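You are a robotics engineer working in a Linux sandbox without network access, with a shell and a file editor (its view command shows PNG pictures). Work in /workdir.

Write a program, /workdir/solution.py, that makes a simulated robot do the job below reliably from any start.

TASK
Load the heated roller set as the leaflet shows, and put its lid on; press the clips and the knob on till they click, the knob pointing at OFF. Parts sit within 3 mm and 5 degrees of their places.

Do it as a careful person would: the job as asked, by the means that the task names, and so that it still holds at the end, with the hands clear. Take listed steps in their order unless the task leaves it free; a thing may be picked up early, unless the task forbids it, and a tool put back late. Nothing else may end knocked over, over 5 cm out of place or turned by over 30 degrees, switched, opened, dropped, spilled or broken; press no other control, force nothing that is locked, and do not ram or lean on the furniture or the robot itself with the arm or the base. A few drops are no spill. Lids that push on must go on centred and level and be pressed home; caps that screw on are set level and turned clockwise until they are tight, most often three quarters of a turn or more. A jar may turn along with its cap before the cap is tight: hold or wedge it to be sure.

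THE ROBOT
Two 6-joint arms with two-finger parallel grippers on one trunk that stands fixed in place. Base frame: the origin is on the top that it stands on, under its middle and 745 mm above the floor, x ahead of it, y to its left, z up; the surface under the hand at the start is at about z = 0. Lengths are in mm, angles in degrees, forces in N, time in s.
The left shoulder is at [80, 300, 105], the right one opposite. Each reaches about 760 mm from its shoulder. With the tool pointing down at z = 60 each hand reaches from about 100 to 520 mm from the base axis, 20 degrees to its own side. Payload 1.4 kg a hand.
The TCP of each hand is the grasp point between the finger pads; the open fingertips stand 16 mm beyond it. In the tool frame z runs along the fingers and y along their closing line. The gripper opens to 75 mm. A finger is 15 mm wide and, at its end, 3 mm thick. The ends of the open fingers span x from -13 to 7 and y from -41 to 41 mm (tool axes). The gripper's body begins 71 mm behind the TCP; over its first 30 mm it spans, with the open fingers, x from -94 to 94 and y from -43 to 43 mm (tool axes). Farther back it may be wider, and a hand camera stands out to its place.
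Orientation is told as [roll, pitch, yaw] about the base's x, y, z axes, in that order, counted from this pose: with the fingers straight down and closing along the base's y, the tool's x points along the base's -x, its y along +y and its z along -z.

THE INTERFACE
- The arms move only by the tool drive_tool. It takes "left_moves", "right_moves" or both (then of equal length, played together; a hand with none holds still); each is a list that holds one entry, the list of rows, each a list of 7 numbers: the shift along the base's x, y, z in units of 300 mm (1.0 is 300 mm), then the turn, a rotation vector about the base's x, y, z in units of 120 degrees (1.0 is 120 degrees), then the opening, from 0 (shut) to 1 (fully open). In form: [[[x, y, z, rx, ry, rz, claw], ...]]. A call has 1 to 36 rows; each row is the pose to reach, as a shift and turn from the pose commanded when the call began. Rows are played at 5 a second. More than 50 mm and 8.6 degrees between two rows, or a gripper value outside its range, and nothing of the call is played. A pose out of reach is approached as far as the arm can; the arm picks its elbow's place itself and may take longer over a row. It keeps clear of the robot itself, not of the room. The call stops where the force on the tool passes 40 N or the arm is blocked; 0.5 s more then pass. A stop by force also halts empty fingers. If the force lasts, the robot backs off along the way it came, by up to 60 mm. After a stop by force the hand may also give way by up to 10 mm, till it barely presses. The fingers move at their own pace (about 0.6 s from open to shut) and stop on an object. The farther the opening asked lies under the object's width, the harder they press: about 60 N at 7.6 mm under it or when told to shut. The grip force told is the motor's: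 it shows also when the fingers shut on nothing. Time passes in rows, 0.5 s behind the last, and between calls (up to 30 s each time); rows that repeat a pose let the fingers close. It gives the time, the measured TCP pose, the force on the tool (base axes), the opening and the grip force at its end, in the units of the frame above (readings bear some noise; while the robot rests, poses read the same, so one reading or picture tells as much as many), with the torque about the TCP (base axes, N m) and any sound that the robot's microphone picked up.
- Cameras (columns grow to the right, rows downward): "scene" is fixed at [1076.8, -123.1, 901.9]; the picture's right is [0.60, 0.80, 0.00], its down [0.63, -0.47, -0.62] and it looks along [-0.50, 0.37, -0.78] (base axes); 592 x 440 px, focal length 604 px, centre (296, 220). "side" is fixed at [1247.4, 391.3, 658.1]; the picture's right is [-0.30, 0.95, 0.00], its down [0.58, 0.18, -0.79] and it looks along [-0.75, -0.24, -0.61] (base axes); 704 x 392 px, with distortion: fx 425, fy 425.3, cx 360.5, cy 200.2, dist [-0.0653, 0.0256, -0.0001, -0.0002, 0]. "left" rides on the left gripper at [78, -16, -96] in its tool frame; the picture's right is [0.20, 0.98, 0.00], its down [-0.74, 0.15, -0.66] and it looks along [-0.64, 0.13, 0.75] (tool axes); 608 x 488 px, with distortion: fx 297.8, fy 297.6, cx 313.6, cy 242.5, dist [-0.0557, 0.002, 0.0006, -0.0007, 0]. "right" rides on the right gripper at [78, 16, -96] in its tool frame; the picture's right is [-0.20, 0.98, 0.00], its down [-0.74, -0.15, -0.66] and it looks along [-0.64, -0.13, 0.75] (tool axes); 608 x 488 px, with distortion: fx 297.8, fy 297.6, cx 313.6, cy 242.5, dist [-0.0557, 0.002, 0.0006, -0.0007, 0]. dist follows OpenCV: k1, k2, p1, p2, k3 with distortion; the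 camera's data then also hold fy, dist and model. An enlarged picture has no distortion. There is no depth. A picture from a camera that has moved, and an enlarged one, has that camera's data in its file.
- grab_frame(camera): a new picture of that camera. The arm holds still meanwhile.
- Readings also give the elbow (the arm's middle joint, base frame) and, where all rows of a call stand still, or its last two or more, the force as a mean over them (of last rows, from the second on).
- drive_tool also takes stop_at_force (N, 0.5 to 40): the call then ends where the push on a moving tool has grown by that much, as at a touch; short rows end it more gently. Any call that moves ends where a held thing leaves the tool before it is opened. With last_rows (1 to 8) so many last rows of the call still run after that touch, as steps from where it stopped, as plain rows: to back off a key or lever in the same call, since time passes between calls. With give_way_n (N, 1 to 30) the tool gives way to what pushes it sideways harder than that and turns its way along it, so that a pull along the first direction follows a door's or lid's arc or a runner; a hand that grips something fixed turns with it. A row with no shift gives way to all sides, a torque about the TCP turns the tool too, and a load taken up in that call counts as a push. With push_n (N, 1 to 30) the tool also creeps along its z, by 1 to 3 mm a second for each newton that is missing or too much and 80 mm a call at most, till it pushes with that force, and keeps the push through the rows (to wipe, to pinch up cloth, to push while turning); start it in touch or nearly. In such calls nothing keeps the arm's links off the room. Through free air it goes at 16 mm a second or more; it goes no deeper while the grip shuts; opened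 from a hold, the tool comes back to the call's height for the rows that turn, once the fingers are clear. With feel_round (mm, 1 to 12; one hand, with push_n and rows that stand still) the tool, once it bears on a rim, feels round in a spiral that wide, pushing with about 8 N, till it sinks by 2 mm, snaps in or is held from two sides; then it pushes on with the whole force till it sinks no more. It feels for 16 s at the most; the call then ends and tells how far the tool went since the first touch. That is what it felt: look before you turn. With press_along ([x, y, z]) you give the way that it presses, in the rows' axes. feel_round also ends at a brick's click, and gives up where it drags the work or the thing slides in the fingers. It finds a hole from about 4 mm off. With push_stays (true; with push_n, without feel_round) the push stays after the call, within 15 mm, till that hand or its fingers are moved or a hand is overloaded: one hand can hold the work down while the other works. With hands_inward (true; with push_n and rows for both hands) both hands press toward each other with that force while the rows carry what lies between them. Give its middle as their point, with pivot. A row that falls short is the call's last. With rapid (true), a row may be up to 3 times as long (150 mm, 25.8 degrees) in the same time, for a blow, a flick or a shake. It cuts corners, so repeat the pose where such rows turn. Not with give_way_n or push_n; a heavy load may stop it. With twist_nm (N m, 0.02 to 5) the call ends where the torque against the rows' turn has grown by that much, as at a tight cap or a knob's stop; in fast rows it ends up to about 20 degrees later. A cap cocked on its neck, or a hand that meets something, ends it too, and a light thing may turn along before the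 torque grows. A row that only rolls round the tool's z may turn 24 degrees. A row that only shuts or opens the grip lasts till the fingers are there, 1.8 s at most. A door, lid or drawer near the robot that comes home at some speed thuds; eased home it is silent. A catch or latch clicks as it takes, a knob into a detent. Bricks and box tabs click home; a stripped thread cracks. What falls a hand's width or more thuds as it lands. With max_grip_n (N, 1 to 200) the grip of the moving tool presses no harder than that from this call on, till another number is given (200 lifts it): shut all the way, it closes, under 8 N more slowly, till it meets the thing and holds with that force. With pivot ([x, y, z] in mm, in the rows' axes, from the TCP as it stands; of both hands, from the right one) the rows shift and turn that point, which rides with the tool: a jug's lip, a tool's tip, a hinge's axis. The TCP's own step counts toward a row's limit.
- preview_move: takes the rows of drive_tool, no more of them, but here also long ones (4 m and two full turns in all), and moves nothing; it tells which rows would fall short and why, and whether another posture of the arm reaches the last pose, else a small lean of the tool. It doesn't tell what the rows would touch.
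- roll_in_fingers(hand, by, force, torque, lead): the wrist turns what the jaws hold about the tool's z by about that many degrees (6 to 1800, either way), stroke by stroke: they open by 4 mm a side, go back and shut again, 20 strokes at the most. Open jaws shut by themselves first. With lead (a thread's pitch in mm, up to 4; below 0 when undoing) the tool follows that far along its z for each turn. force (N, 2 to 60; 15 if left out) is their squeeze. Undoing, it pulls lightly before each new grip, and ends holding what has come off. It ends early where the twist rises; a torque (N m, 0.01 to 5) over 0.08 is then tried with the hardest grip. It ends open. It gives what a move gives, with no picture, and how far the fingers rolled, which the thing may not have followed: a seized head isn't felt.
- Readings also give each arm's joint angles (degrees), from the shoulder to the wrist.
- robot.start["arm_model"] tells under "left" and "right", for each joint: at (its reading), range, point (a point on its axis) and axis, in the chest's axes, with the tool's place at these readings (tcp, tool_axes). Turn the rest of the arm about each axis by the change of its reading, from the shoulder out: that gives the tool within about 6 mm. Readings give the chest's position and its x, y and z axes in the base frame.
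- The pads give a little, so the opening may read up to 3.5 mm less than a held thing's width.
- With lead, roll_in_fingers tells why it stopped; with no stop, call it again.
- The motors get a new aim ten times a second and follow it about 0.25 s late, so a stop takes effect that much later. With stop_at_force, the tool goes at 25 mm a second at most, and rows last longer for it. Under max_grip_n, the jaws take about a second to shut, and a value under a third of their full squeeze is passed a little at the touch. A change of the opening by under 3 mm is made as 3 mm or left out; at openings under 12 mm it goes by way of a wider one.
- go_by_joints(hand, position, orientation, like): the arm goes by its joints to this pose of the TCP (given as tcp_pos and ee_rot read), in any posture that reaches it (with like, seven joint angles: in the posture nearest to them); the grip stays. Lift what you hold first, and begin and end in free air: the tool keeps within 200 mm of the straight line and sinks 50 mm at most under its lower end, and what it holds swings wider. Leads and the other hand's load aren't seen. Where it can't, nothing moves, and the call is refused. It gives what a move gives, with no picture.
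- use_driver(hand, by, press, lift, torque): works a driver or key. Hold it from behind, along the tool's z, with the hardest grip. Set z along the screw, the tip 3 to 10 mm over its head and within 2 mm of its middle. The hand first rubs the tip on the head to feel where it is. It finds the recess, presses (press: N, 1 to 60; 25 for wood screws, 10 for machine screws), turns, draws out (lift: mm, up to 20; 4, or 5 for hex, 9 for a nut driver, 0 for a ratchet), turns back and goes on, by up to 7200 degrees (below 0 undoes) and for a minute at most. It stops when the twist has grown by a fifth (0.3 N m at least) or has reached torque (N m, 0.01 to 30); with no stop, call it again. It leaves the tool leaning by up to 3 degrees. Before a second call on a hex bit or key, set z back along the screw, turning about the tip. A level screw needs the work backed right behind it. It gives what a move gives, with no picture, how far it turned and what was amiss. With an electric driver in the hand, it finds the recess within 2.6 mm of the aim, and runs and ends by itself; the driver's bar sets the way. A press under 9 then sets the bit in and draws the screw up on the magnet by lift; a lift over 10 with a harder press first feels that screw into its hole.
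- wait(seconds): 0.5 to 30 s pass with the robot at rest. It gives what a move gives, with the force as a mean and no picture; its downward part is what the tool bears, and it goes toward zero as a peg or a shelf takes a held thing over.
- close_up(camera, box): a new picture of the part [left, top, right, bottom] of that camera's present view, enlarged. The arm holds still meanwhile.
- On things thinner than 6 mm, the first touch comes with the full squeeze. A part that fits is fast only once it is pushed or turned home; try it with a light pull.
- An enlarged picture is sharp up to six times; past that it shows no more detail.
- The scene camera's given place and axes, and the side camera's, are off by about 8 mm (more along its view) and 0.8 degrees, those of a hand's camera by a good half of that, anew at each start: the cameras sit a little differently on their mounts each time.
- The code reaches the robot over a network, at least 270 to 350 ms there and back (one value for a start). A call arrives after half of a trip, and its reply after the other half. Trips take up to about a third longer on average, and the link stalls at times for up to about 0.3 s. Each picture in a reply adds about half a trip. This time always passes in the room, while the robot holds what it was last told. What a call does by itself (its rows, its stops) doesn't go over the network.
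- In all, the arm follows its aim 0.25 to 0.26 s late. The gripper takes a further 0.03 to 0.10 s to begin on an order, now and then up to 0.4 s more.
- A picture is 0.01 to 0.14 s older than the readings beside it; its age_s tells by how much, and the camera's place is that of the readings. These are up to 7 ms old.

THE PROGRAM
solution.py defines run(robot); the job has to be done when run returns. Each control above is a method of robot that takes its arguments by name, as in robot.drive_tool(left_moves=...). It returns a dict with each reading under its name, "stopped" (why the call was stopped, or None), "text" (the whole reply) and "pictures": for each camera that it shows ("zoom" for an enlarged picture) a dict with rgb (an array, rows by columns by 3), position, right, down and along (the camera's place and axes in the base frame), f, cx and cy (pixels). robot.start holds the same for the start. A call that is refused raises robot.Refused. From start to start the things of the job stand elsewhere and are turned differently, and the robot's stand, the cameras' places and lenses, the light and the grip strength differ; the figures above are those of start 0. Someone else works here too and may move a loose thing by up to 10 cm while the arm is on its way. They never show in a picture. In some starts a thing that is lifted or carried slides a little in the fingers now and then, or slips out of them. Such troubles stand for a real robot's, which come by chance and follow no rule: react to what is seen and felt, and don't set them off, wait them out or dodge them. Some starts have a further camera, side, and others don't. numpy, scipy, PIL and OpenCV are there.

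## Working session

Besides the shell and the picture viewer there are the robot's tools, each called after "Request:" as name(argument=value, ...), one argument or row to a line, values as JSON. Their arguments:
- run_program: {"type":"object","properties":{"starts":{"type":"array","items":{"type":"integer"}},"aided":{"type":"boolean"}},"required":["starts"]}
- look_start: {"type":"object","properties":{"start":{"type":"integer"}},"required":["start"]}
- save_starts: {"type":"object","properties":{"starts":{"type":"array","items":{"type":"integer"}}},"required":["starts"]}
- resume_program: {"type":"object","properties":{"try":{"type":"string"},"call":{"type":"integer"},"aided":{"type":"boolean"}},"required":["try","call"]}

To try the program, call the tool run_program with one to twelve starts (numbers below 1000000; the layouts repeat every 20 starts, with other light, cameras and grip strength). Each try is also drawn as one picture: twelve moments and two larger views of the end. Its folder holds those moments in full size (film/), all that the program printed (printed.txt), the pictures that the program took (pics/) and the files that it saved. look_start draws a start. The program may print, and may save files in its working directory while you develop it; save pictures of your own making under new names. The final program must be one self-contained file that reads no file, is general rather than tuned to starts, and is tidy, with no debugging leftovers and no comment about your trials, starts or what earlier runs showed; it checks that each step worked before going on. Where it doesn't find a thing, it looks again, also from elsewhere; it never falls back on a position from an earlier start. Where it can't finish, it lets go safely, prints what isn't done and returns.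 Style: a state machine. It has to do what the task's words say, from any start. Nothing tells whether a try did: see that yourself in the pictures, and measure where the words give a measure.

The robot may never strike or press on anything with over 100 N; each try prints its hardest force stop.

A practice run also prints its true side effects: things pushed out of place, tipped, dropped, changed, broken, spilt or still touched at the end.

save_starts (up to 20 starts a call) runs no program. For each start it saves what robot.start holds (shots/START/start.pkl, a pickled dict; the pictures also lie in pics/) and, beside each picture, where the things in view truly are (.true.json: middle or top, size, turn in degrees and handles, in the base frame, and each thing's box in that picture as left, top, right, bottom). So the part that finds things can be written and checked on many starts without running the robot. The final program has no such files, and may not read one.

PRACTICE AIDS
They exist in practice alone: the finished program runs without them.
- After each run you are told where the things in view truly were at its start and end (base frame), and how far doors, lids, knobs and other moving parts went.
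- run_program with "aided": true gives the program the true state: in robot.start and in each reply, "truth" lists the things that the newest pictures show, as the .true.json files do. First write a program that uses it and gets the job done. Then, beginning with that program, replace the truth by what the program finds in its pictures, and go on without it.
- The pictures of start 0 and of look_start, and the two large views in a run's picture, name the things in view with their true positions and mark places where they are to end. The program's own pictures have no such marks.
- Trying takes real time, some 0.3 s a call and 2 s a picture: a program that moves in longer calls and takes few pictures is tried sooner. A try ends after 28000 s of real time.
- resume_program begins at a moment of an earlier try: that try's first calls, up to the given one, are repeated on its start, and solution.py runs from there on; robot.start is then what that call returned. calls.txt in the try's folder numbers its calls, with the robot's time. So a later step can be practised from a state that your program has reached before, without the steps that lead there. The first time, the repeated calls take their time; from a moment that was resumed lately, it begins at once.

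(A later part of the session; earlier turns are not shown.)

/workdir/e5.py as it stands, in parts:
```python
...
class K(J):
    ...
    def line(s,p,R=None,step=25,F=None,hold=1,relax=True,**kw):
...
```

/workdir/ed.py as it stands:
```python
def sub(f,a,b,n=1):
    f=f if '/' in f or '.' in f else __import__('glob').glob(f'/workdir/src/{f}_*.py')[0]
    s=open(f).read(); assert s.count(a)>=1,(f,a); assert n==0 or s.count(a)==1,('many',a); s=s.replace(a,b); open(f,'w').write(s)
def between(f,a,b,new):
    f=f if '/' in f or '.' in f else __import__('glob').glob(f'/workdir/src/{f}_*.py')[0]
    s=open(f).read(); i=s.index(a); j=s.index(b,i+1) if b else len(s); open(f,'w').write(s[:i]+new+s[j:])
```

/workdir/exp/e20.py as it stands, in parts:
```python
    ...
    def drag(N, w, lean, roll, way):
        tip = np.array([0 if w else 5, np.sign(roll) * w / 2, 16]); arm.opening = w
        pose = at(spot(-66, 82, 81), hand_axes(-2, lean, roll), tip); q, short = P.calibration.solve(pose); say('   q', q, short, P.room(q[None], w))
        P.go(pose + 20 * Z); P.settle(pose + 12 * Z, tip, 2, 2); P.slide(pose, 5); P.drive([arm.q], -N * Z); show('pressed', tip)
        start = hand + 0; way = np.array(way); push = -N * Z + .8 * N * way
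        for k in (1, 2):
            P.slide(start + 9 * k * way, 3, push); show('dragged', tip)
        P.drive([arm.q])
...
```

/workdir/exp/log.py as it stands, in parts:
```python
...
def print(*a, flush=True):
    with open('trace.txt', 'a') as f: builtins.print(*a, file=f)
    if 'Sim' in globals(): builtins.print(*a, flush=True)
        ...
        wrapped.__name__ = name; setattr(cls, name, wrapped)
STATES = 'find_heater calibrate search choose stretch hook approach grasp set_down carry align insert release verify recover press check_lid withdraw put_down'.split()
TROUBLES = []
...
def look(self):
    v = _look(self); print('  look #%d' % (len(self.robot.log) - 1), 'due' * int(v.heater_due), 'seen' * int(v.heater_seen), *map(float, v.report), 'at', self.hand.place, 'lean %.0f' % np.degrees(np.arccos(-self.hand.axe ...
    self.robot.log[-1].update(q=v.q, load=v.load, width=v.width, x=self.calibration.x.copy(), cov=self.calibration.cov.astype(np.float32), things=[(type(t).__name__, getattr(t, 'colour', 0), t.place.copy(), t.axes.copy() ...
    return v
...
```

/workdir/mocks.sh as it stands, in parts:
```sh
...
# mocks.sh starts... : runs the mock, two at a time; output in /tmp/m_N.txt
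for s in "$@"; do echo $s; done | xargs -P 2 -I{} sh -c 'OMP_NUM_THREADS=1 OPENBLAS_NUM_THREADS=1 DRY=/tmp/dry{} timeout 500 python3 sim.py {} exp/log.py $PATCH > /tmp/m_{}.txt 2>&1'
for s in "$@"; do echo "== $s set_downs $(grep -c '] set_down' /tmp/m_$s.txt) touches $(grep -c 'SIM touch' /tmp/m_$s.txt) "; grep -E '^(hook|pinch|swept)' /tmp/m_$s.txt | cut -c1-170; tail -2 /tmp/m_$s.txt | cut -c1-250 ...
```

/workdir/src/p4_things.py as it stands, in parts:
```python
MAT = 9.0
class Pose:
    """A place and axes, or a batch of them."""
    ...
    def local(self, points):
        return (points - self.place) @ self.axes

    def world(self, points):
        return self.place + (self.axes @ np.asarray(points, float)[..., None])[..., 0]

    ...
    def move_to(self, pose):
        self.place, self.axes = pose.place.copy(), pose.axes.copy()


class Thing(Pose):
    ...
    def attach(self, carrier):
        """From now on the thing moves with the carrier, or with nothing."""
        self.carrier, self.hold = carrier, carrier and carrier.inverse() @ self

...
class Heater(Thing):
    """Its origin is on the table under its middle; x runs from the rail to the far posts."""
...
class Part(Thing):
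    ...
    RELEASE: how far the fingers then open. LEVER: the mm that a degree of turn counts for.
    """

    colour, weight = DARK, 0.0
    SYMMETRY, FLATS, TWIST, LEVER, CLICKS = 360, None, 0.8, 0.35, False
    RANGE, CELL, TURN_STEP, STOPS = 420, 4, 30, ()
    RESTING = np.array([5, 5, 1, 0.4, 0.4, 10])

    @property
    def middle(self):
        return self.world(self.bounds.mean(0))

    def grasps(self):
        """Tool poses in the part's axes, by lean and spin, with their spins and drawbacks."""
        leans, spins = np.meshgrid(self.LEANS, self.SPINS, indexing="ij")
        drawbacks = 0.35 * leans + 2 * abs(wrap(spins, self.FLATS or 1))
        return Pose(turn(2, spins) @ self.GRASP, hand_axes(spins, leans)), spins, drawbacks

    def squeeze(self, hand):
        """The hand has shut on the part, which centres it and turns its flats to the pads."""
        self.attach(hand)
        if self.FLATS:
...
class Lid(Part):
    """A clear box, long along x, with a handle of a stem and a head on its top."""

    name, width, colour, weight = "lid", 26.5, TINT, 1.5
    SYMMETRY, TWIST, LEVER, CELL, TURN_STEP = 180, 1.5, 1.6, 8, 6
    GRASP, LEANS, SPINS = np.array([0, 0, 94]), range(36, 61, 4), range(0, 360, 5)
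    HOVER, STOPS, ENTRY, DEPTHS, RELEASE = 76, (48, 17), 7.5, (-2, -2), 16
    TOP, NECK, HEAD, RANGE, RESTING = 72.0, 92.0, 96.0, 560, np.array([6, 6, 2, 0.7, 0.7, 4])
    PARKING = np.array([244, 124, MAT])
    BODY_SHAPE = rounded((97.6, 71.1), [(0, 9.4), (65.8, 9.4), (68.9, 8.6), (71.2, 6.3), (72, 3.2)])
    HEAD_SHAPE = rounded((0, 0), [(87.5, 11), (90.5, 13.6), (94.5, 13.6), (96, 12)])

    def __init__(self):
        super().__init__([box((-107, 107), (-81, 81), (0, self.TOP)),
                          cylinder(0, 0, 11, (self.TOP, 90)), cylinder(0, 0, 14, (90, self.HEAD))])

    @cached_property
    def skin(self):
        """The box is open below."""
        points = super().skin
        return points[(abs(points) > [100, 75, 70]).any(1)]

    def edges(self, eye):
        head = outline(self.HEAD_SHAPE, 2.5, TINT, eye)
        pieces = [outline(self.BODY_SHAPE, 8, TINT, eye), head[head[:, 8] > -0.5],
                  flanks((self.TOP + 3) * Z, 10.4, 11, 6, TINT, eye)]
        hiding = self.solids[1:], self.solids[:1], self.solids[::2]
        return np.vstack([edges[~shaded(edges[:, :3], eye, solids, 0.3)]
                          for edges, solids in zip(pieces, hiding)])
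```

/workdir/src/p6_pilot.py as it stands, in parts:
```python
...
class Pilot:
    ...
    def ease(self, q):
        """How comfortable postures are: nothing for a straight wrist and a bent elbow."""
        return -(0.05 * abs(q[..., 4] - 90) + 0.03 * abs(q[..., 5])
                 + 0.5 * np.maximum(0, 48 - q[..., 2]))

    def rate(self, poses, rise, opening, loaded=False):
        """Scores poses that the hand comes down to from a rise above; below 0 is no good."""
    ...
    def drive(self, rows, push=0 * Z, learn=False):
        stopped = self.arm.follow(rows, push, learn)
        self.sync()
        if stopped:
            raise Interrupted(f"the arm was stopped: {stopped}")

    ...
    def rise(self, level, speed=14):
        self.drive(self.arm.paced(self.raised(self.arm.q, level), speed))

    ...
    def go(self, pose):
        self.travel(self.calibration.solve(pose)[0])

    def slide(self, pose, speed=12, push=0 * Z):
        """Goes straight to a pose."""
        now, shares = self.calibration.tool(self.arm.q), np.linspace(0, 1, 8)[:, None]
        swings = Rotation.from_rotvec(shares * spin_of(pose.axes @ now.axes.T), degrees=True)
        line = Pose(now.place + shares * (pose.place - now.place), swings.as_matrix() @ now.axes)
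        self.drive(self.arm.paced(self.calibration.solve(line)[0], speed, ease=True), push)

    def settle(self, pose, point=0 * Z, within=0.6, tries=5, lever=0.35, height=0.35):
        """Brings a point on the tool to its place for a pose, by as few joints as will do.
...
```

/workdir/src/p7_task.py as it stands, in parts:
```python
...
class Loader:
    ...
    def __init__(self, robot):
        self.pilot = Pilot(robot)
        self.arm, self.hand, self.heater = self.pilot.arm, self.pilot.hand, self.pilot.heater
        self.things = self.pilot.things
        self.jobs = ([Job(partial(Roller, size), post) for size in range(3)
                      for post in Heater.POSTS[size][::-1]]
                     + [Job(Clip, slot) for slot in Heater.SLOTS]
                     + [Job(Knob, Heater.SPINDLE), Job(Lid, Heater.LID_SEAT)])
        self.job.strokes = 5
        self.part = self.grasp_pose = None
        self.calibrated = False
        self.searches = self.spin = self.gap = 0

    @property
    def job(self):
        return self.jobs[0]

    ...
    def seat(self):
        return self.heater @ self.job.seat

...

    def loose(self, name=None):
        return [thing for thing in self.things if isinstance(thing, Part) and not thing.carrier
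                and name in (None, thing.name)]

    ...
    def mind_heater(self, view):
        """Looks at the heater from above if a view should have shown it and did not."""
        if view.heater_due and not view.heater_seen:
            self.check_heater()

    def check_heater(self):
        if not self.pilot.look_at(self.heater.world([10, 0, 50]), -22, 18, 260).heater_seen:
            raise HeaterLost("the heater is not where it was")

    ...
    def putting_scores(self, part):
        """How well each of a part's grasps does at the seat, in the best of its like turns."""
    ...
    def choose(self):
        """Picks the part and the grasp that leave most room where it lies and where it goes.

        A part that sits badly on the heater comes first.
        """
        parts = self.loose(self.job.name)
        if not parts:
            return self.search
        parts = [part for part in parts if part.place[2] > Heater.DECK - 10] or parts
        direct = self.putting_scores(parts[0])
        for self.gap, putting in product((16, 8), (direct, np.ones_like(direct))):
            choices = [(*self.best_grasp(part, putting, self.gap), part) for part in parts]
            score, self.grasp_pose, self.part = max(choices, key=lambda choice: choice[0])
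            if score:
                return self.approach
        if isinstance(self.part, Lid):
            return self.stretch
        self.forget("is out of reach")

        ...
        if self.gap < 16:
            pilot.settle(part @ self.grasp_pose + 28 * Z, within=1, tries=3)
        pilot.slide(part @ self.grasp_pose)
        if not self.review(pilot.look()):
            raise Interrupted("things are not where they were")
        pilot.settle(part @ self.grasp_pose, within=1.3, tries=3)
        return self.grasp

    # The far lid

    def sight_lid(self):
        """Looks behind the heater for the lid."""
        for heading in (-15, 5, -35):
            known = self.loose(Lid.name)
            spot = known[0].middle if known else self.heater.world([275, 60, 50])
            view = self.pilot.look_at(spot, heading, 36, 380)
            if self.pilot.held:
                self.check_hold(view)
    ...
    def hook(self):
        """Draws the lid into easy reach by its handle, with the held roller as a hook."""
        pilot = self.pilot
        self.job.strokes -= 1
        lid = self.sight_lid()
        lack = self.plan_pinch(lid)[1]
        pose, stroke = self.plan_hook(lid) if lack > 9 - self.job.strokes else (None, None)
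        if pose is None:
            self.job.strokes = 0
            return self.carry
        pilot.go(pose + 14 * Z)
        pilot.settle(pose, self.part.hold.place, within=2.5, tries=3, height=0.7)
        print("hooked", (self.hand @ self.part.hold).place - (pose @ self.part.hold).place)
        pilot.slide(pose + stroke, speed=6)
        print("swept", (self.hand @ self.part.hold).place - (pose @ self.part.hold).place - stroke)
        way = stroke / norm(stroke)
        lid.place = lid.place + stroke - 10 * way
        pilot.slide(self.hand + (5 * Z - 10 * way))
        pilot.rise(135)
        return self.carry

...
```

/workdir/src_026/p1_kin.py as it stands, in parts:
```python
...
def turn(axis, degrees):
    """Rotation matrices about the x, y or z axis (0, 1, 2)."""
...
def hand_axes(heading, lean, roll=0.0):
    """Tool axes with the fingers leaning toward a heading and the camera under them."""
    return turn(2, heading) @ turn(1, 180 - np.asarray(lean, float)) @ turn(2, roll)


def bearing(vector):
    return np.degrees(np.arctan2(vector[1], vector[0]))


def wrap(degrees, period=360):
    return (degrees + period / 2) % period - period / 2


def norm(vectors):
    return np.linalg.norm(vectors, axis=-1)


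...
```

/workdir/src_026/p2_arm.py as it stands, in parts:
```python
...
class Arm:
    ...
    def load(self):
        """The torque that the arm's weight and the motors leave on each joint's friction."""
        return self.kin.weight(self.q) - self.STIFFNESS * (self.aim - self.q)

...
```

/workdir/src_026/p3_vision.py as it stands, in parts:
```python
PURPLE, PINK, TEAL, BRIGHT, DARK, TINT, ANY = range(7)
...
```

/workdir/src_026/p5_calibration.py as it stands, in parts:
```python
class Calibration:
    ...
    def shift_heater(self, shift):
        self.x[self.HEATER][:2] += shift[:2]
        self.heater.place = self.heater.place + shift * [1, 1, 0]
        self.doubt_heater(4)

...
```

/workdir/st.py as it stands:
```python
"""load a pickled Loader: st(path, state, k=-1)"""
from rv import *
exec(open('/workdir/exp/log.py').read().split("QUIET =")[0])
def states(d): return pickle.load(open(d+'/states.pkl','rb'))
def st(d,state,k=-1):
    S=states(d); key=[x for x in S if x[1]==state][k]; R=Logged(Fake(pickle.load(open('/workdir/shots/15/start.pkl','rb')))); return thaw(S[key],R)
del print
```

View /workdir/runs/028_start47/film.png

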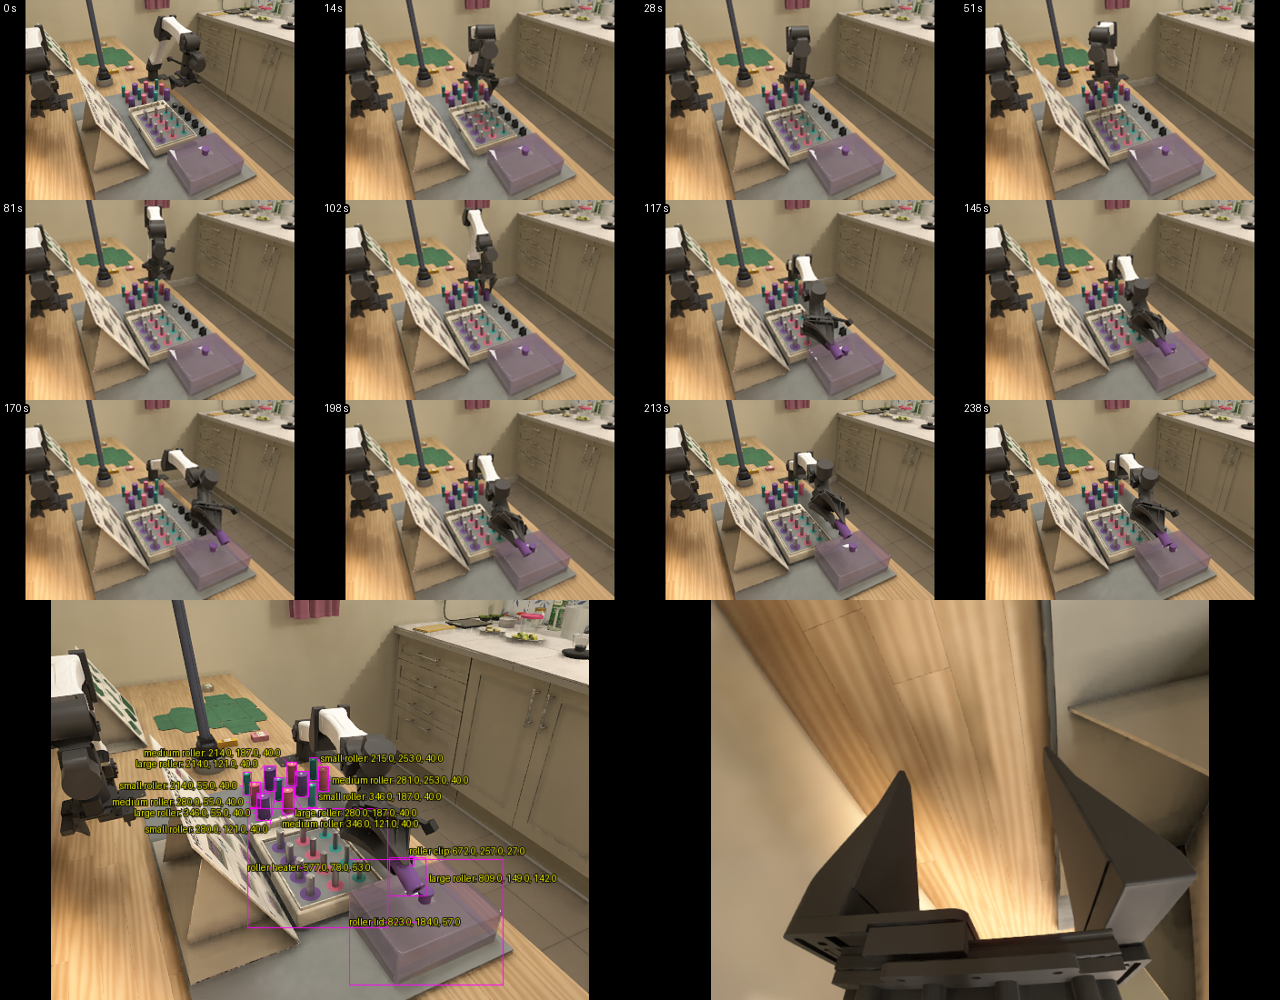

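```bash
cd /workdir && grep -n "def move_heater" -A42 src_026/p7_task.py; grep -n "def drag" -A22 src_026/p6_pilot.py;  grep -n "def shift_heater" -A8 src_026/p5_calibration.py; grep -n "move_heater" src_026/*.py
```

```text
316:    def move_heater(self):
317-        """Draws the heater toward the robot by the nearest roller on its middle line."""
318-        pilot, handle = self.pilot, Roller(PINK)
319-        leans = np.arange(40, 69, 4)
320-        handle.move_to(self.heater @ Pose(Heater.POSTS[PINK, 0]))
321-        poses = handle @ Pose(np.tile(handle.GRASP - 3 * Z, (len(leans), 1)), hand_axes(0, leans))
322-        self.arm.opening = handle.width + 14
323-        scores = pilot.rate(poses, 36, self.arm.opening)
324-        grip = handle.inverse() @ poses[(scores + 0.5 * leans).argmax()]
325-        pilot.go(handle @ grip + 36 * Z)
326-        self.mind_heater(pilot.look())
327-        pose = self.heater @ Pose(Heater.POSTS[PINK, 0]) @ grip
328-        pilot.go(pose)
329-        pilot.settle(pose, within=1.2, tries=2)
330-        pilot.grip(0)
331-        start, before = self.hand.place, self.heater.place
332-        try:
333-            pilot.drag(-self.pull * self.heater.axes[:, 0])
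334-        finally:
335-            pilot.calibration.shift_heater(self.hand.place - start)
336-            pilot.sync()
337-            pilot.grip(handle.width + 14)
338-        pilot.rise(135)
339-        self.check_heater()
340-        self.pulled += norm(self.heater.place - before)
341-        return self.choose
342-
343-    def grasp(self):
344-        pilot, part = self.pilot, self.part
345-        pilot.settle(part @ self.grasp_pose, within=1.3, tries=3)
346-        pilot.grip(0)
347-        if not part.width - 9 < self.arm.width < part.width + 4:
348-            raise Interrupted(f"the fingers did not close on the {part.name}")
349-        part.squeeze(self.hand)
350-        self.arm.payload = part.weight
351-        pilot.slide(self.hand + 25 * Z)
352-        return self.carry
353-
354-    def check_hold(self, view):
355-        """Measures how the part lies between the fingers, taking it as unmoved if that fits."""
356-        part, best = self.part, 0.4
357-        if self.arm.width < part.width - 9:
358-            raise Interrupted(f"the {part.name} slipped out")
242:    def drag(self, shift):
243-        """Draws what the fingers hold over the bench, pulling as hard as it takes."""
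244-        start, way, force = self.hand + 0, shift / norm(shift), 9.0
245-        for _ in range(16):
246-            gone = (self.hand.place - start.place) @ way
247-            step = min(10, norm(shift) - gone)
248-            if step < 2.5 or force > 26:
249-                break
250-            self.slide(start + (gone + step) * way, speed=4, push=force * way)
251-            force += 0.3 * (gone + step - (self.hand.place - start.place) @ way)
252-        self.drive([self.arm.q])
253-
254-    def sink(self):
255-        """Goes down till what is held rests on something."""
256-        start = self.hand + 0
257-        for depth in range(10, int(start.place[2]), 10):
258-            self.slide(start + -depth * Z, speed=6)
259-            if self.hand.place[2] > start.place[2] - depth + 7:
260-                break
261-
262-    def grip(self, opening):
263-        self.arm.grip(opening)
264-        self.sync()
89:    def shift_heater(self, shift):
90-        self.x[self.HEATER][:2] += shift[:2]
91-        self.heater.place = self.heater.place + shift * [1, 1, 0]
92-        self.doubt_heater(4)
93-
94-    def doubt_heater(self, mm):
95-        self.cov[self.HEATER, self.HEATER] += np.diag([1, 1, 0.1]) * mm ** 2
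96-
97-    def motion(self, view):
src_026/p7_task.py:18:    A far lid goes from choose by stretch and move_heater to grasp, and ends in check_lid.
src_026/p7_task.py:302:            return self.move_heater
src_026/p7_task.py:308:            return self.move_heater
src_026/p7_task.py:316:    def move_heater(self):
```

```bash
cd /workdir && cat > k4.py <<'E'
from st import *
for run in ('028_start47','028_start51','028_start44'):
    ld=st('runs/'+run,'hook',0); P=ld.pilot; H=ld.heater; print(run,'heater est',H.place); ld.job.strokes=0
    jobs=list(ld.jobs)
    for dx,dy in ((0,0),)+(((-10,0),(-20,0),(10,0)) if '47' in run else ((20,-20),(35,-35),(35,0),(-30,30))):
        x0=P.calibration.x[33:36].copy(); H.place=np.array([x0[0]+dx,x0[1]+dy,0]); P.things[:]=[H]; P.leaflet.move_to(H@P.leaflet.hold); out=[]
        for k,j in enumerate(jobs):
            ld.jobs=jobs[k:]; p=j.make(); s=ld.putting_scores(p); i=np.unravel_index(s.argmax(),s.shape); out.append('%.0f@%d'%(s.max(),p.LEANS[i[0]]))
            p.move_to(H@j.seat); p.attach(H); P.things.append(p)
        print('  ',dx,dy,'far post r %.0f'%norm((H.world(Heater.POSTS[0,3])-P.kin.base)[:2]),*out)
E
timeout 550 python3 k4.py
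```

```text
028_start47 heater est [556.5  67.6   0. ]
   0 0 far post r 675 37@68 47@56 52@48 52@40 41@64 52@52 52@44 52@36 51@64 52@52 52@52 52@68 51@24 45@32 46@32 46@32 50@16 52@56
   -10 0 far post r 666 38@64 47@56 52@60 52@36 42@60 52@52 52@44 52@32 51@60 52@48 52@64 52@28 51@20 45@32 45@32 46@32 50@16 52@56
   -20 0 far post r 657 39@64 50@52 52@60 52@36 46@68 52@52 52@40 52@32 51@60 52@48 52@64 52@28 51@20 45@32 45@32 46@32 50@16 52@56
   10 0 far post r 684 35@68 43@56 52@52 52@64 40@64 49@68 52@44 52@36 51@64 52@52 52@44 52@68 51@24 45@32 46@32 46@32 50@16 50@56
028_start51 heater est [562.2 131.5   0. ]
   0 0 far post r 656 39@64 52@52 52@44 52@32 42@60 52@48 52@40 52@32 50@60 52@52 52@36 52@28 52@16 46@32 46@32 46@32 49@16 52@52
   20 -20 far post r 682 37@68 47@56 52@48 52@40 40@64 50@52 52@44 52@36 50@64 52@52 52@44 52@32 52@20 46@32 46@32 46@32 50@16 52@56
   35 -35 far post r 701 32@72 40@60 52@52 52@44 37@68 47@56 52@48 52@60 49@72 51@56 52@44 52@36 52@24 46@32 46@32 46@32 50@16 47@60
   35 0 far post r 689 34@68 44@56 52@60 52@40 38@68 48@56 52@48 52@36 49@72 51@56 52@60 52@36 52@20 46@32 46@32 46@32 49@16 49@56
   -30 30 far post r 618 49@52 52@44 52@60 52@24 51@52 52@44 52@32 52@24 51@52 52@40 52@32 52@20 52@16 46@32 46@32 46@32 49@16 52@48
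028_start44 heater est [544.8 120.4   0. ]
   0 0 far post r 644 41@60 52@52 52@44 52@64 49@68 52@52 52@36 52@28 51@56 52@44 52@36 52@24 51@16 46@32 46@32 46@32 50@16 52@56
   20 -20 far post r 670 37@68 47@56 52@48 52@64 41@60 52@52 52@44 52@32 51@60 52@48 52@40 52@68 51@20 46@32 46@32 46@32 50@16 52@56
   35 -35 far post r 689 34@72 41@60 52@60 52@48 39@68 49@68 52@48 52@36 51@64 52@52 52@64 52@48 51@28 46@32 46@32 46@32 50@16 48@56
   35 0 far post r 677 37@68 47@56 52@48 52@40 41@64 52@52 52@60 52@36 51@64 52@52 52@40 52@32 51@20 46@32 46@32 46@32 50@16 52@56
   -30 30 far post r 606 52@52 52@44 52@36 52@24 52@48 52@40 52@60 52@32 52@48 52@36 52@28 52@20 51@16 46@32 46@32 46@32 50@16 52@56
```

```bash
cd /workdir && python3 - <<'E'
from ed import *
sub('p7','''        pilot.slide(pose + stroke, speed=6)
        print("swept", (self.hand @ self.part.hold).place - (pose @ self.part.hold).place - stroke)
        way = stroke / norm(stroke)
''','''        way = stroke / norm(stroke)
        pilot.slide(pose + stroke, speed=6, push=1.6 * way - 0.9 * Z)
        print("swept", (self.hand @ self.part.hold).place - (pose @ self.part.hold).place - stroke)
''')
sub('p7','pilot.slide(self.hand + (5 * Z - 10 * way))','pilot.slide(self.hand + (5 * Z - 14 * way))')
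sub('p7','self.job.strokes = 5','self.job.strokes = 6')
sub('p7','lack > 9 - self.job.strokes','lack > 8 - self.job.strokes')
sub('p4','[244, 124, MAT]','[241, 124, MAT]')
sub('p7','''        parts = self.loose(self.job.name)
        if not parts:
            return self.search
''','''        parts = self.loose(self.job.name)
        if not parts:
            return self.search
        if self.overreach > 0 and self.pulls:
            return self.pull_heater
''')
sub('p7','''    def loose(self, name=None):''','''    @property
    def overreach(self):
        """By how much the seat lies farther out than the arm can put a part with ease."""
        return norm((self.seat.place - self.pilot.kin.base)[:2]) - 664

    def loose(self, name=None):''')
sub('p7','''        self.searches = self.spin = self.gap = 0
''','''        self.searches = self.spin = self.gap = 0
        self.pulls = 2
''')
sub('p7','''    # The far lid
''','''    # Things that lie far

    def pull_heater(self):
        """Draws the heater a little toward the robot by the nearest post on its middle line."""
        pilot, post = self.pilot, Pose(Heater.POSTS[PINK, 0] + 34 * Z)
        self.pulls -= 1
        self.arm.opening, leans = 30, np.arange(40, 65, 4)
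        grips = post @ Pose(np.zeros((len(leans), 3)), hand_axes(0, leans))
        scores = pilot.rate(self.heater @ grips, 36, self.arm.opening)
        if scores.max() < 0:
            return self.choose
        grip = grips[(scores + 0.5 * leans * (scores > 0)).argmax()]
        pilot.go(self.heater @ grip + 36 * Z)
        self.mind_heater(pilot.look())
        pilot.slide(self.heater @ grip)
        pilot.settle(self.heater @ grip, within=1.5, tries=2)
        pilot.grip(0)
        start = self.hand.place
        try:
            pilot.drag(-min(self.overreach + 16, 35) * self.heater.axes[:, 0])
        finally:
            pilot.calibration.shift_heater(self.hand.place - start)
            pilot.grip(30)
        pilot.rise(135)
        self.check_heater()
        return self.choose
''')
sub('p6','''    def sink(self):''','''    def drag(self, shift):
        """Draws what the fingers hold over the bench, pulling as hard as it takes."""
        start, way, force = self.hand + 0, shift / norm(shift), 9.0
        for _ in range(16):
            gone = (self.hand.place - start.place) @ way
            step = min(10, norm(shift) - gone)
            if step < 2.5 or force > 26:
                break
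            self.slide(start + (gone + step) * way, speed=4, push=force * way)
            force += 0.3 * (gone + step - (self.hand.place - start.place) @ way)
        self.drive([self.arm.q])

    def sink(self):''')
sub('p5','''    def doubt_heater(self, mm):''','''    def shift_heater(self, shift):
        self.x[self.HEATER][:2] += shift[:2]
        self.heater.place = self.heater.place + shift * [1, 1, 0]
        self.doubt_heater(4)

    def doubt_heater(self, mm):''')
sub('exp/log.py','choose stretch hook','choose pull_heater stretch hook')
E
for s in 41 49; do echo == $s; awk '/\] stretch/{f=1} f' runs/026_start$s/trace.txt | grep -vE "look #|^    fit" | cut -c1-130 | sed 's/\(\.[0-9][0-9]\)[0-9]*/\1/g' | grep -vE "^\[.*\] (approach|grasp|carry|align|insert|release|check_lid)" | head -70; done
```

```text
== 41
[432 811s] stretch
stretch 777.36 40 (84.0, -8.0, 1.0, 2.5, 3.30)
[434 817s] move_heater
[451 854s] choose
[451 854s] stretch
stretch 777.37 0 (84.0, -8.0, 1.0, 2.5, 3.51)
stretch 775.70 0 (82.0, 0.0, -0.5, 4.5, 5.08)
[464 886s] set_down
[473 907s] choose
inserted [-0.1 -2.   5.9] -2.0
lid 0.77 [ 0.4 -4.1  3.8] [  -0.5   -3.2 -178.4]
[505 970s] choose
inserted [ 2.9 -0.3  5.7] -2.0
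lid 0.81 [7.2 2.4 4.4] [   2.5    0.8 -179.8]
[531 1019s] choose
inserted [ 3.  -0.2  5.3] -2.0
lid 0.79 [ 5.7 -0.7  4.2] [ -2.7  -0.3 179.9]
[563 1079s] choose
inserted [ 0.4 -0.3  4.3] -2.0
lid 0.84 [-2.3  1.5  0.9] [  0.4  -0.5 179.9]
lid level [-2.2  1.3  0.8] [  0.2  -0.2 179.9]
[592 1133s] choose
inserted [ 3.1 -1.3  6. ] -2.0
lid 0.84 [6.5 1.3 4.4] [   2.5    0.6 -180. ]
[620 1186s] choose
inserted [ 0.2 -0.4  5.3] -2.0
lid 0.84 [-3.5  0.9  1. ] [  0.5  -0.5 179.9]
lid level [-3.4  0.9  0.9] [  0.3  -0.3 179.9]
[647 1239s] choose
inserted [2.6 0.2 6.1] -2.0
lid 0.82 [ 7.9 -0.1  4.7] [   2.6    0.2 -179.7]
[673 1288s] choose
inserted [3.1 0.7 5.7] -2.0
lid 0.8 [7.3 0.6 4.7] [   2.6    0.3 -179.9]
[700 1339s] choose
inserted [-0.1  0.4  3.8] -2.0
lid 0.82 [-2.8  1.3  1.1] [  0.4  -0.6 179.7]
lid level [-2.7  1.2  1. ] [  0.2  -0.3 179.7]
[728 1393s] choose
inserted [ 3.1 -0.4  4.7] -2.0
lid 0.77 [ 6.9 -0.9  5. ] [ -2.6  -0.  179.2]
[754 1442s] choose
inserted [-1.   0.6  1.3] -2.0
lid 0.76 [-0.8 -0.8  0.9] [  -0.3    0.4 -180. ]
lid level [-0.6 -0.9  0.7] [  0.1  -0.2 180. ]
[781 1494s] withdraw
== 49
[460 850s] stretch
stretch 765.03 40 (80.0, 0.0, 4.0, 4.5, 8.29)
[462 856s] move_heater
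[480 894s] choose
[480 894s] stretch
stretch 764.70 0 (80.0, 0.0, 4.0, 4.5, 8.41)
stretch 762.75 0 (80.0, 0.0, 4.0, 4.5, 8.46)
[489 916s] set_down
[498 937s] choose
inserted [-0.9 -0.7  5.4] -2.0
lid 0.82 [-2.1  0.3  0.9] [ 0.5  0.2 -0. ]
lid level [-2.1  0.1  0.8] [0.2 0.1 0. ]
[526 992s] choose
inserted [ 4.  -1.1  4.6] -2.0
lid 0.80 [ 8.7 -0.7  4.6] [ 0.4 -1.6 -0.5]
[551 1037s] choose
Traceback (most recent call last):
  File "solution.py", line 1978, in inner
    try: return state()
                ~~~~~^^
  File "solution.py", line 1968, in wrapped
    print('[%d %.0fs] %s' % (k, robot.time, name), flush=True); return f(self)
                                                                       ~^^^^^^
  File "solution.py", line 1588, in approach
    if not self.review(pilot.look()):
                       ~~~~~~~~~~^^
  File "solution.py", line 1992, in look
TypeError: can't multiply sequence by non-int of type 'numpy.bool'

Traceback (most recent call last):
  File "solution.py", line 2008, in run
    robot = Logged(robot); traced(robot, Loader); loader = Loader(robot); loader.run(loader.find_heater); TROUBLES.append('left %d
                                                                          ~~~~~~~~~~^^^^^^^^^^^^^^^^^^^^
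  File "solution.py", line 1387, in run
    state = self.attempt(state)
  File "solution.py", line 1982, in attempt
    return _attempt(self, inner)
  File "solution.py", line 1398, in attempt
    return state()
  File "solution.py", line 1978, in inner
    try: return state()
                ~~~~~^^
  File "solution.py", line 1968, in wrapped
    print('[%d %.0fs] %s' % (k, robot.time, name), flush=True); return f(self)
                                                                       ~^^^^^^
  File "solution.py", line 1588, in approach
    if not self.review(pilot.look()):
                       ~~~~~~~~~~^^
  File "solution.py", line 1992, in look
TypeError: can't multiply sequence by non-int of type 'numpy.bool'
```

```bash
cd /workdir && cat > k5.py <<'E'
from st import *
np.set_printoptions(precision=1,suppress=True,linewidth=200,sign=' ')
for run in sys.argv[1:]:
    L=pickle.load(open(f'runs/{run}/log.pkl','rb')); print(run); Hs=None; S=states('runs/'+run); names={k[0]:k[1] for k in S}; state=''
    for i,l in enumerate(L):
        T={t['name']:t for t in l.get('truth',[])}
        if 'roller heater' in T: Hs=T['roller heater']
        if 'things' in l and 'roller lid' in T:
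            lid=[t for t in l['things'] if t[0]=='Lid']
            if lid and lid[0][2][0]<650:
                _,_,p,A,c=lid[0]; H=Pose([*l['x'][33:35],0],turn(2,l['x'][35])); t=T['roller lid']
                bel=H.local(p+48*A[:,2])-[38,0,99.2]; Ht=Pose([*Hs['centre'][:2],0],turn(2,wrap(Hs['yaw']-180))); tr=Ht.local(np.array(t['centre']))-[38,0,99.2]
                if abs(tr[2])<30: print(i,state[:7].ljust(7),c[:4],'bel',bel,'tilt',(H.axes.T@A[:,2])[:2]*57.3,'yaw %.1f'%wrap(bearing(H.axes.T@A[:,0]),180),'| true',tr,'tilt',t['tilt'],'yaw',wrap(t['yaw']-Hs['yaw'],180),'| err',(tr-bel))
        if i in names: state=names[i]
E
python3 k5.py 026_start41 026_start49 026_start40 026_start43 | cut -c1-150; python3 -c "
import pickle;L=pickle.load(open('/workdir/runs/026_start41/log.pkl','rb'));print([t for t in L[-4].get('truth',L[0]['truth']) if 'lid' in t['name']])"
```

```text
026_start41
491 align   Hand bel [ 1.1 -2.2 15.9] tilt [ 0.2  0.1] yaw 0.0 | true [ 3.  -5.  15.8] tilt 0 yaw 1.0 | err [ 1.9 -2.8 -0.1]
503 check_l None bel [-0.1 -1.6  5.9] tilt [-0.1  0.6] yaw 0.5 | true [ 1.  -3.   3.8] tilt 3 yaw 1.0 | err [ 1.1 -1.4 -2.1]
505 check_l None bel [-0.1 -1.6  5.9] tilt [-0.1  0.6] yaw 0.5 | true [ 1.  -3.   3.8] tilt 3 yaw 1.0 | err [ 1.1 -1.4 -2.1]
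507 approac None bel [ 0.6 -2.4  3.8] tilt [ 0.3  2. ] yaw 1.6 | true [ 1.  -3.   3.8] tilt 3 yaw 1.0 | err [ 0.4 -0.6  0. ]
509 approac None bel [-4.7 -2.4  5.4] tilt [-0.   2.7] yaw 1.4 | true [ 1.  -3.   3.8] tilt 3 yaw 1.0 | err [ 5.7 -0.6 -1.6]
520 align   Hand bel [ 0.1 -2.  15.8] tilt [ 0.3  0.2] yaw -0.2 | true [ 5.  -2.  14.8] tilt 0 yaw 0.0 | err [ 4.9  0.  -1. ]
529 check_l None bel [ 2.1 -0.5  5.6] tilt [-0.9  0. ] yaw 0.0 | true [ 7.   2.   3.8] tilt 2 yaw 0.0 | err [ 4.9  2.5 -1.8]
531 check_l None bel [ 2.1 -0.5  5.6] tilt [-0.9  0. ] yaw 0.0 | true [ 7.   2.   3.8] tilt 2 yaw 0.0 | err [ 4.9  2.5 -1.8]
533 approac None bel [ 5.9  2.   4.4] tilt [-1.6 -0.5] yaw 0.2 | true [ 7.   2.   3.8] tilt 2 yaw 0.0 | err [ 1.1 -0.  -0.6]
535 approac None bel [ 4.7  1.4  4.4] tilt [-2.   0.3] yaw 0.1 | true [ 7.   2.   3.8] tilt 2 yaw 0.0 | err [ 2.3  0.6 -0.6]
550 align   Hand bel [ 0.4 -1.7 21.4] tilt [-0.4 -0.1] yaw 0.2 | true [ 3.  -2.  20.8] tilt 1 yaw 0.0 | err [ 2.6 -0.3 -0.6]
561 check_l None bel [ 1.7 -0.5  5.1] tilt [-1.   0.2] yaw -0.1 | true [ 6.  -1.   3.8] tilt 2 yaw 0.0 | err [ 4.3 -0.5 -1.3]
563 check_l None bel [ 1.7 -0.5  5.1] tilt [-1.   0.2] yaw -0.1 | true [ 6.  -1.   3.8] tilt 2 yaw 0.0 | err [ 4.3 -0.5 -1.3]
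565 approac None bel [ 4.2 -0.8  4.2] tilt [-1.7 -0.2] yaw -0.1 | true [ 6.  -1.   3.8] tilt 2 yaw 0.0 | err [ 1.8 -0.2 -0.4]
567 approac None bel [ 3.4 -1.3  4.2] tilt [-2.   0.3] yaw -0.0 | true [ 6.  -1.   3.8] tilt 2 yaw 0.0 | err [ 2.6  0.3 -0.4]
581 align   Hand bel [ 1.6 -1.7 21.3] tilt [-0.7  0.4] yaw -0.1 | true [ 4.  -2.  20.8] tilt 1 yaw 0.0 | err [ 2.4 -0.3 -0.5]
590 check_l None bel [ 0.1  0.3  4.1] tilt [-0.4 -0. ] yaw 0.2 | true [ 0.   0.  -0.2] tilt 0 yaw 0.0 | err [-0.1 -0.3 -4.3]
592 check_l None bel [ 0.1  0.3  4.1] tilt [-0.4 -0. ] yaw 0.2 | true [ 0.   0.  -0.2] tilt 0 yaw 0.0 | err [-0.1 -0.3 -4.3]
594 approac None bel [-2.1  1.2  0.8] tilt [ 0.1 -0.1] yaw -0.1 | true [ 0.   0.  -0.2] tilt 0 yaw 0.0 | err [ 2.1 -1.2 -1. ]
596 approac None bel [-6.   0.4  2.3] tilt [ 0.1  0.3] yaw 0.0 | true [ 0.   0.  -0.2] tilt 0 yaw 0.0 | err [ 6.  -0.4 -2.5]
608 align   Hand bel [ 0.7 -2.9 20.9] tilt [-0.6  0.2] yaw 0.0 | true [ 5.  -4.  20.8] tilt 1 yaw 1.0 | err [ 4.3 -1.1 -0.1]
618 check_l None bel [ 2.2 -1.3  5.9] tilt [-1.1  0.3] yaw -0.1 | true [ 7.   0.   3.8] tilt 2 yaw 0.0 | err [ 4.8  1.3 -2.1]
620 check_l None bel [ 2.2 -1.3  5.9] tilt [-1.1  0.3] yaw -0.1 | true [ 7.   0.   3.8] tilt 2 yaw 0.0 | err [ 4.8  1.3 -2.1]
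622 approac None bel [ 5.1  1.   4.4] tilt [-1.6 -0.4] yaw 0.0 | true [ 7.   0.   3.8] tilt 2 yaw 0.0 | err [ 1.9 -1.  -0.6]
624 approac None bel [ 4.3  0.5  4. ] tilt [-2.   0.3] yaw -0.1 | true [ 7.   0.   3.8] tilt 2 yaw 0.0 | err [ 2.7 -0.5 -0.2]
635 align   Hand bel [ 2.1 -0.2 20.6] tilt [-0.5 -0. ] yaw 0.2 | true [ 4.  -1.  19.8] tilt 0 yaw 0.0 | err [ 1.9 -0.8 -0.8]
645 check_l None bel [-0.3 -0.6  5.3] tilt [-0.5  0.2] yaw 0.0 | true [-1.   0.  -0.2] tilt 0 yaw 0.0 | err [-0.7  0.6 -5.5]
647 check_l None bel [-0.3 -0.6  5.3] tilt [-0.5  0.2] yaw 0.0 | true [-1.   0.  -0.2] tilt 0 yaw 0.0 | err [-0.7  0.6 -5.5]
649 approac None bel [-3.3  0.8  0.9] tilt [ 0.2 -0.2] yaw -0.1 | true [-1.   0.  -0.2] tilt 0 yaw 0.0 | err [ 2.3 -0.8 -1.1]
651 approac None bel [-6.7  0.5  2.1] tilt [ 0.1  0.2] yaw -0.0 | true [-1.   0.  -0.2] tilt 0 yaw 0.0 | err [ 5.7 -0.5 -2.3]
663 align   Hand bel [  1.2   0.3  19.9] tilt [-0.4  0.1] yaw 0.3 | true [  7.    0.   18.8] tilt 0 yaw 1.0 | err [ 5.8 -0.3 -1.1]
671 check_l None bel [ 1.5 -0.1  5.9] tilt [-0.8  0.3] yaw -0.1 | true [ 8.  -1.   3.8] tilt 2 yaw 1.0 | err [ 6.5 -0.9 -2.1]
673 check_l None bel [ 1.5 -0.1  5.9] tilt [-0.8  0.3] yaw -0.1 | true [ 8.  -1.   3.8] tilt 2 yaw 1.0 | err [ 6.5 -0.9 -2.1]
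675 approac None bel [ 6.5 -0.2  4.7] tilt [-1.6 -0.1] yaw 0.3 | true [ 8.  -1.   3.8] tilt 2 yaw 1.0 | err [ 1.5 -0.8 -0.9]
677 approac None bel [ 2.4 -0.4  5.6] tilt [-1.9  0.2] yaw 0.4 | true [ 8.  -1.   3.8] tilt 2 yaw 1.0 | err [ 5.6 -0.6 -1.8]
689 align   Hand bel [ 0.2 -0.5 19.1] tilt [-0.1  0.1] yaw 0.0 | true [ 5.  -1.  17.8] tilt 0 yaw 0.0 | err [ 4.8 -0.5 -1.3]
698 check_l None bel [ 2.1  0.5  5.5] tilt [-0.9  0.1] yaw 0.1 | true [ 8.   0.   3.8] tilt 2 yaw 0.0 | err [ 5.9 -0.5 -1.7]
700 check_l None bel [ 2.1  0.5  5.5] tilt [-0.9  0.1] yaw 0.1 | true [ 8.   0.   3.8] tilt 2 yaw 0.0 | err [ 5.9 -0.5 -1.7]
702 approac None bel [ 6.   0.4  4.7] tilt [-1.7 -0.2] yaw 0.1 | true [ 8.   0.   3.8] tilt 2 yaw 0.0 | err [ 2.  -0.4 -0.9]
704 approac None bel [ 5.6  0.7  4.3] tilt [-2.1  0.3] yaw 0.2 | true [ 8.   0.   3.8] tilt 2 yaw 0.0 | err [ 2.4 -0.7 -0.5]
717 align   Hand bel [ 0.1 -1.7 19. ] tilt [-0.2 -0. ] yaw -0.1 | true [ 3.  -3.  17.8] tilt 0 yaw 0.0 | err [ 2.9 -1.3 -1.2]
726 check_l None bel [-0.8  0.1  3.7] tilt [-0.5 -0.1] yaw 0.0 | true [ 0.   1.  -0.2] tilt 0 yaw 0.0 | err [ 0.8  0.9 -3.9]
728 check_l None bel [-0.8  0.1  3.7] tilt [-0.5 -0.1] yaw 0.0 | true [ 0.   1.  -0.2] tilt 0 yaw 0.0 | err [ 0.8  0.9 -3.9]
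730 approac None bel [-2.6  1.   1. ] tilt [ 0.2 -0.2] yaw -0.3 | true [ 0.   1.  -0.2] tilt 0 yaw 0.0 | err [ 2.6 -0.  -1.2]
732 approac None bel [-5.9  1.8  2.2] tilt [ 0.   0.3] yaw -0.1 | true [ 0.   1.  -0.2] tilt 0 yaw 0.0 | err [ 5.9 -0.8 -2.4]
744 align   Hand bel [  0.    0.4  18.8] tilt [-0.1  0.1] yaw 0.0 | true [ 4.  -1.  17.8] tilt 0 yaw 0.0 | err [ 4.  -1.4 -1. ]
752 check_l None bel [ 2.1 -0.3  4.6] tilt [-1.   0.1] yaw -0.2 | true [ 8.  -1.   3.8] tilt 2 yaw 0.0 | err [ 5.9 -0.7 -0.8]
754 check_l None bel [ 2.1 -0.3  4.6] tilt [-1.   0.1] yaw -0.2 | true [ 8.  -1.   3.8] tilt 2 yaw 0.0 | err [ 5.9 -0.7 -0.8]
756 approac None bel [ 5.5 -0.9  4.9] tilt [-1.7 -0. ] yaw -0.8 | true [ 8.  -1.   3.8] tilt 2 yaw 0.0 | err [ 2.5 -0.1 -1.1]
758 approac None bel [ 5.4 -1.2  4.2] tilt [-2.1  0.4] yaw -0.6 | true [ 8.  -1.   3.8] tilt 2 yaw 0.0 | err [ 2.6  0.2 -0.4]
769 align   Hand bel [-0.8 -0.1 18.2] tilt [ 0.  -0.1] yaw 0.1 | true [ 2.  -1.  16.8] tilt 0 yaw 0.0 | err [ 2.8 -0.9 -1.4]
779 check_l None bel [-1.3  0.6  1.2] tilt [-0.2 -0.3] yaw 0.1 | true [ 2.  -1.  -0.2] tilt 0 yaw 0.0 | err [ 3.3 -1.6 -1.4]
781 check_l None bel [-1.3  0.6  1.2] tilt [-0.2 -0.3] yaw 0.1 | true [ 2.  -1.  -0.2] tilt 0 yaw 0.0 | err [ 3.3 -1.6 -1.4]
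026_start49
515 align   Hand bel [ 1.7 -1.4 13.8] tilt [ 0.  -0.2] yaw 0.0 | true [ 2.  -1.3 13.8] tilt 0 yaw 2.0 | err [ 0.4  0.1  0. ]
524 check_l None bel [-1.5 -0.4  5.4] tilt [-0.5  0.7] yaw -0.2 | true [-1.  -0.4 -0.2] tilt 0 yaw 0.0 | err [ 0.5  0.  -5.6]
526 check_l None bel [-1.6 -0.6  5.4] tilt [-0.5  0.7] yaw -0.2 | true [-1.  -0.4 -0.2] tilt 0 yaw 0.0 | err [ 0.6  0.3 -5.6]
528 approac None bel [-2.   0.4  0.8] tilt [ 0.1 -0.2] yaw 0.0 | true [-1.  -0.4 -0.2] tilt 0 yaw 0.0 | err [ 1.  -0.7 -1. ]
530 approac None bel [-5.2 -0.3  2. ] tilt [ 0.   0.2] yaw -0.3 | true [-1.  -0.4 -0.2] tilt 0 yaw 0.0 | err [ 4.2 -0.1 -2.2]
541 align   Hand bel [-2.1  0.1 14. ] tilt [ 0.4 -0.1] yaw -0.0 | true [ 2.  -1.3 12.8] tilt 1 yaw 1.0 | err [ 4.2 -1.4 -1.2]
549 check_l None bel [ 3.   0.   4.7] tilt [-1.3  0.2] yaw -0.5 | true [ 8.  -1.2  3.8] tilt 2 yaw 0.0 | err [ 5.  -1.2 -0.9]
551 check_l None bel [ 3.  -0.2  4.7] tilt [-1.3  0.2] yaw -0.4 | true [ 8.  -1.2  3.8] tilt 2 yaw 0.0 | err [ 5.  -1.  -0.9]
553 approac None bel [ 7.2 -0.8  4.6] tilt [-1.6 -0.4] yaw -0.5 | true [ 8.  -1.2  3.8] tilt 2 yaw 0.0 | err [ 0.8 -0.4 -0.8]
026_start40
494 align   Hand bel [  0.9   0.   14.2] tilt [-0.4 -0.4] yaw -0.1 | true [ 2.9 -3.7 14.8] tilt 1 yaw 0.0 | err [ 2.  -3.7  0.6]
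502 check_l None bel [-1.4 -1.9  2.9] tilt [ 0.1  0.9] yaw -0.1 | true [-0.1 -4.7  3.8] tilt 3 yaw 0.0 | err [ 1.3 -2.7  0.9]
504 check_l None bel [-1.4 -1.9  2.9] tilt [ 0.1  0.9] yaw -0.1 | true [-0.1 -4.7  3.8] tilt 3 yaw 0.0 | err [ 1.3 -2.7  0.9]
506 approac None bel [-0.9 -4.4  4.2] tilt [ 0.2  2.1] yaw 0.5 | true [-0.1 -4.7  3.8] tilt 3 yaw 0.0 | err [ 0.9 -0.2 -0.4]
508 approac None bel [-5.4 -3.9  5.4] tilt [-0.1  2.6] yaw 0.4 | true [-0.1 -4.7  3.8] tilt 3 yaw 0.0 | err [ 5.3 -0.7 -1.6]
521 align   Hand bel [-0.6  1.1 14.4] tilt [ 0.3 -0.2] yaw -0.1 | true [  3.    0.3  13.8] tilt 0 yaw 0.0 | err [ 3.6 -0.9 -0.6]
529 check_l None bel [-2.2  0.2  0.6] tilt [ 0.1  0.1] yaw 0.0 | true [ 1.  -0.7 -0.2] tilt 0 yaw 0.0 | err [ 3.2 -0.8 -0.8]
531 check_l None bel [-2.2  0.1  0.6] tilt [ 0.1  0.1] yaw 0.0 | true [ 1.  -0.7 -0.2] tilt 0 yaw 0.0 | err [ 3.2 -0.8 -0.8]
026_start43
511 align   Hand bel [-0.8  0.6 19.7] tilt [-0.  -0.1] yaw 0.1 | true [-1.   2.4 19.8] tilt 0 yaw 2.0 | err [-0.1  1.7  0.1]
519 check_l None bel [-0.1 -1.3  2.8] tilt [-0.6  0.2] yaw -0.3 | true [-0.  -0.7 -0.2] tilt 0 yaw 0.0 | err [ 0.1  0.7 -3. ]
521 check_l None bel [-0.1 -1.6  2.8] tilt [-0.6  0.2] yaw -0.3 | true [-0.  -0.7 -0.2] tilt 0 yaw 0.0 | err [ 0.1  0.9 -3. ]
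[{'name': 'roller lid', 'centre': [551.0, 137.0, 99.0], 'size': [214.0, 162.0, 96.0], 'yaw': -180.0, 'tilt': 0, 'foot_top_z': [51.0, 147.0]}]
```

```bash
cd /workdir && cat rv.py | head -60
```

```text
"""rebuild the views of a logged run: rv(run) -> {call: View (with .things, .truth)}"""
from ms import *
def rv(run,only=None):
    Lg=pickle.load(open(f'/workdir/runs/{run}/log.pkl','rb')); st=dict(Lg[0]); f0=f'/workdir/runs/{run}/pics/000_left.png'
    st['pictures']={'left':pic(f0 if os.path.exists(f0) else '/workdir/shots/15/pics/000_left.png')}
    fs=sorted(glob.glob(f'/workdir/runs/{run}/pics/*zoom.png')); calls=[(i,l) for i,l in enumerate(Lg) if l['call']=='close_up']; out={}; kin=Kinematics(st)
    for f,(i,l) in zip(fs,calls):
        if 'x' not in l or (only is not None and i not in only): continue
        v=View(pic(f),l['q'],l['load'],l['width']); H=Heater(); C=Calibration(kin,st,H); C.x=l['x'].copy(); C.cov=l['cov'].astype(float); C.place_view(v); hand=Hand(); hand.move_to(v.tool); v.mask(hand.outlines(v.width))
        v.f=f; v.C=C; v.H=H; v.hand=hand; v.things=[]; v.truth=l.get('truth')
        for n,c,p,a,car in l['things']:
            if n=='Heater': v.things.append(H); continue
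            t=Roller(c) if n=='Roller' else globals()[n](); t.move_to(Pose(p,a)); t.car=car; v.things.append(t); t.attach({'Heater':H,'Hand':hand}.get(car))
        out[i]=v
    return out
def show(v,z=1,gain=1.2,things=None,crop=None):
    im=wire(v,[],z,gain); m=cv2.resize(v.free,None,fx=z,fy=z,interpolation=cv2.INTER_NEAREST); cs,_=cv2.findContours(m.astype(np.uint8),cv2.RETR_LIST,cv2.CHAIN_APPROX_SIMPLE); cv2.drawContours(im,cs,-1,(0,160,0),1)
    for t in things or v.things:
        e=t.seen_edges(v,v.things)
        if len(e): paint(v,e[:,:3],z,(0,255,255),im)
    cv2.putText(im,v.f[-12:-9],(4,14),0,.5,(0,0,255),1)
    return im if crop is None else im[int(crop[1]*z):int(crop[3]*z),int(crop[0]*z):int(crop[2]*z)]
def zoomv(run,k):
    """the zoom picture at call k, placed like the look just before it"""
    Lg=pickle.load(open(f'/workdir/runs/{run}/log.pkl','rb')); j=max(i for i in range(k) if 'x' in Lg[i]); v=rv(run,[j])[j]
    fs=sorted(glob.glob(f'/workdir/runs/{run}/pics/*zoom.png')); calls=[i for i,l in enumerate(Lg) if l['call']=='close_up']
    f=fs[calls.index(k)]; w=View(pic(f),v.q,v.load,v.width); v.C.place_view(w); w.mask(v.hand.outlines(v.width)); w.f=f; w.C=v.C; w.H=v.H; w.hand=v.hand; w.things=v.things; return w
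def passes(v,part,z=1,gain=1.3,crop=None):
    im=wire(v,[],z,gain); e=part.world_edges(v); e=e[part.stands_out(e,v,v.things)]
    if len(e):
        paint(v,e[:,:3],z,(0,0,255),im); s=Sighting(v,part,e,2.5); m,g,w=s.misses(part.middle); ok=abs(m)<.7+.4*norm(g[:,:3]); P=part.world(s.points)
        for sel,c in ((ok,(0,255,0)),(~ok,(0,255,255))): paint(v,P[sel],z,c,im)
    return im if crop is None else im[int(crop[1]*z):int(crop[3]*z),int(crop[0]*z):int(crop[2]*z)]
if __name__=='__main__':
    ims=[]
    for a in sys.argv[3:]:
        run,ks=a.split(':'); ks=[int(k) for k in ks.split(',')]; V=rv(run,ks); ims+=[show(V[k],crop=(0,0,608,int(sys.argv[2]))) for k in ks]
    mont('/workdir/v/a.png',ims,int(sys.argv[1]))
```

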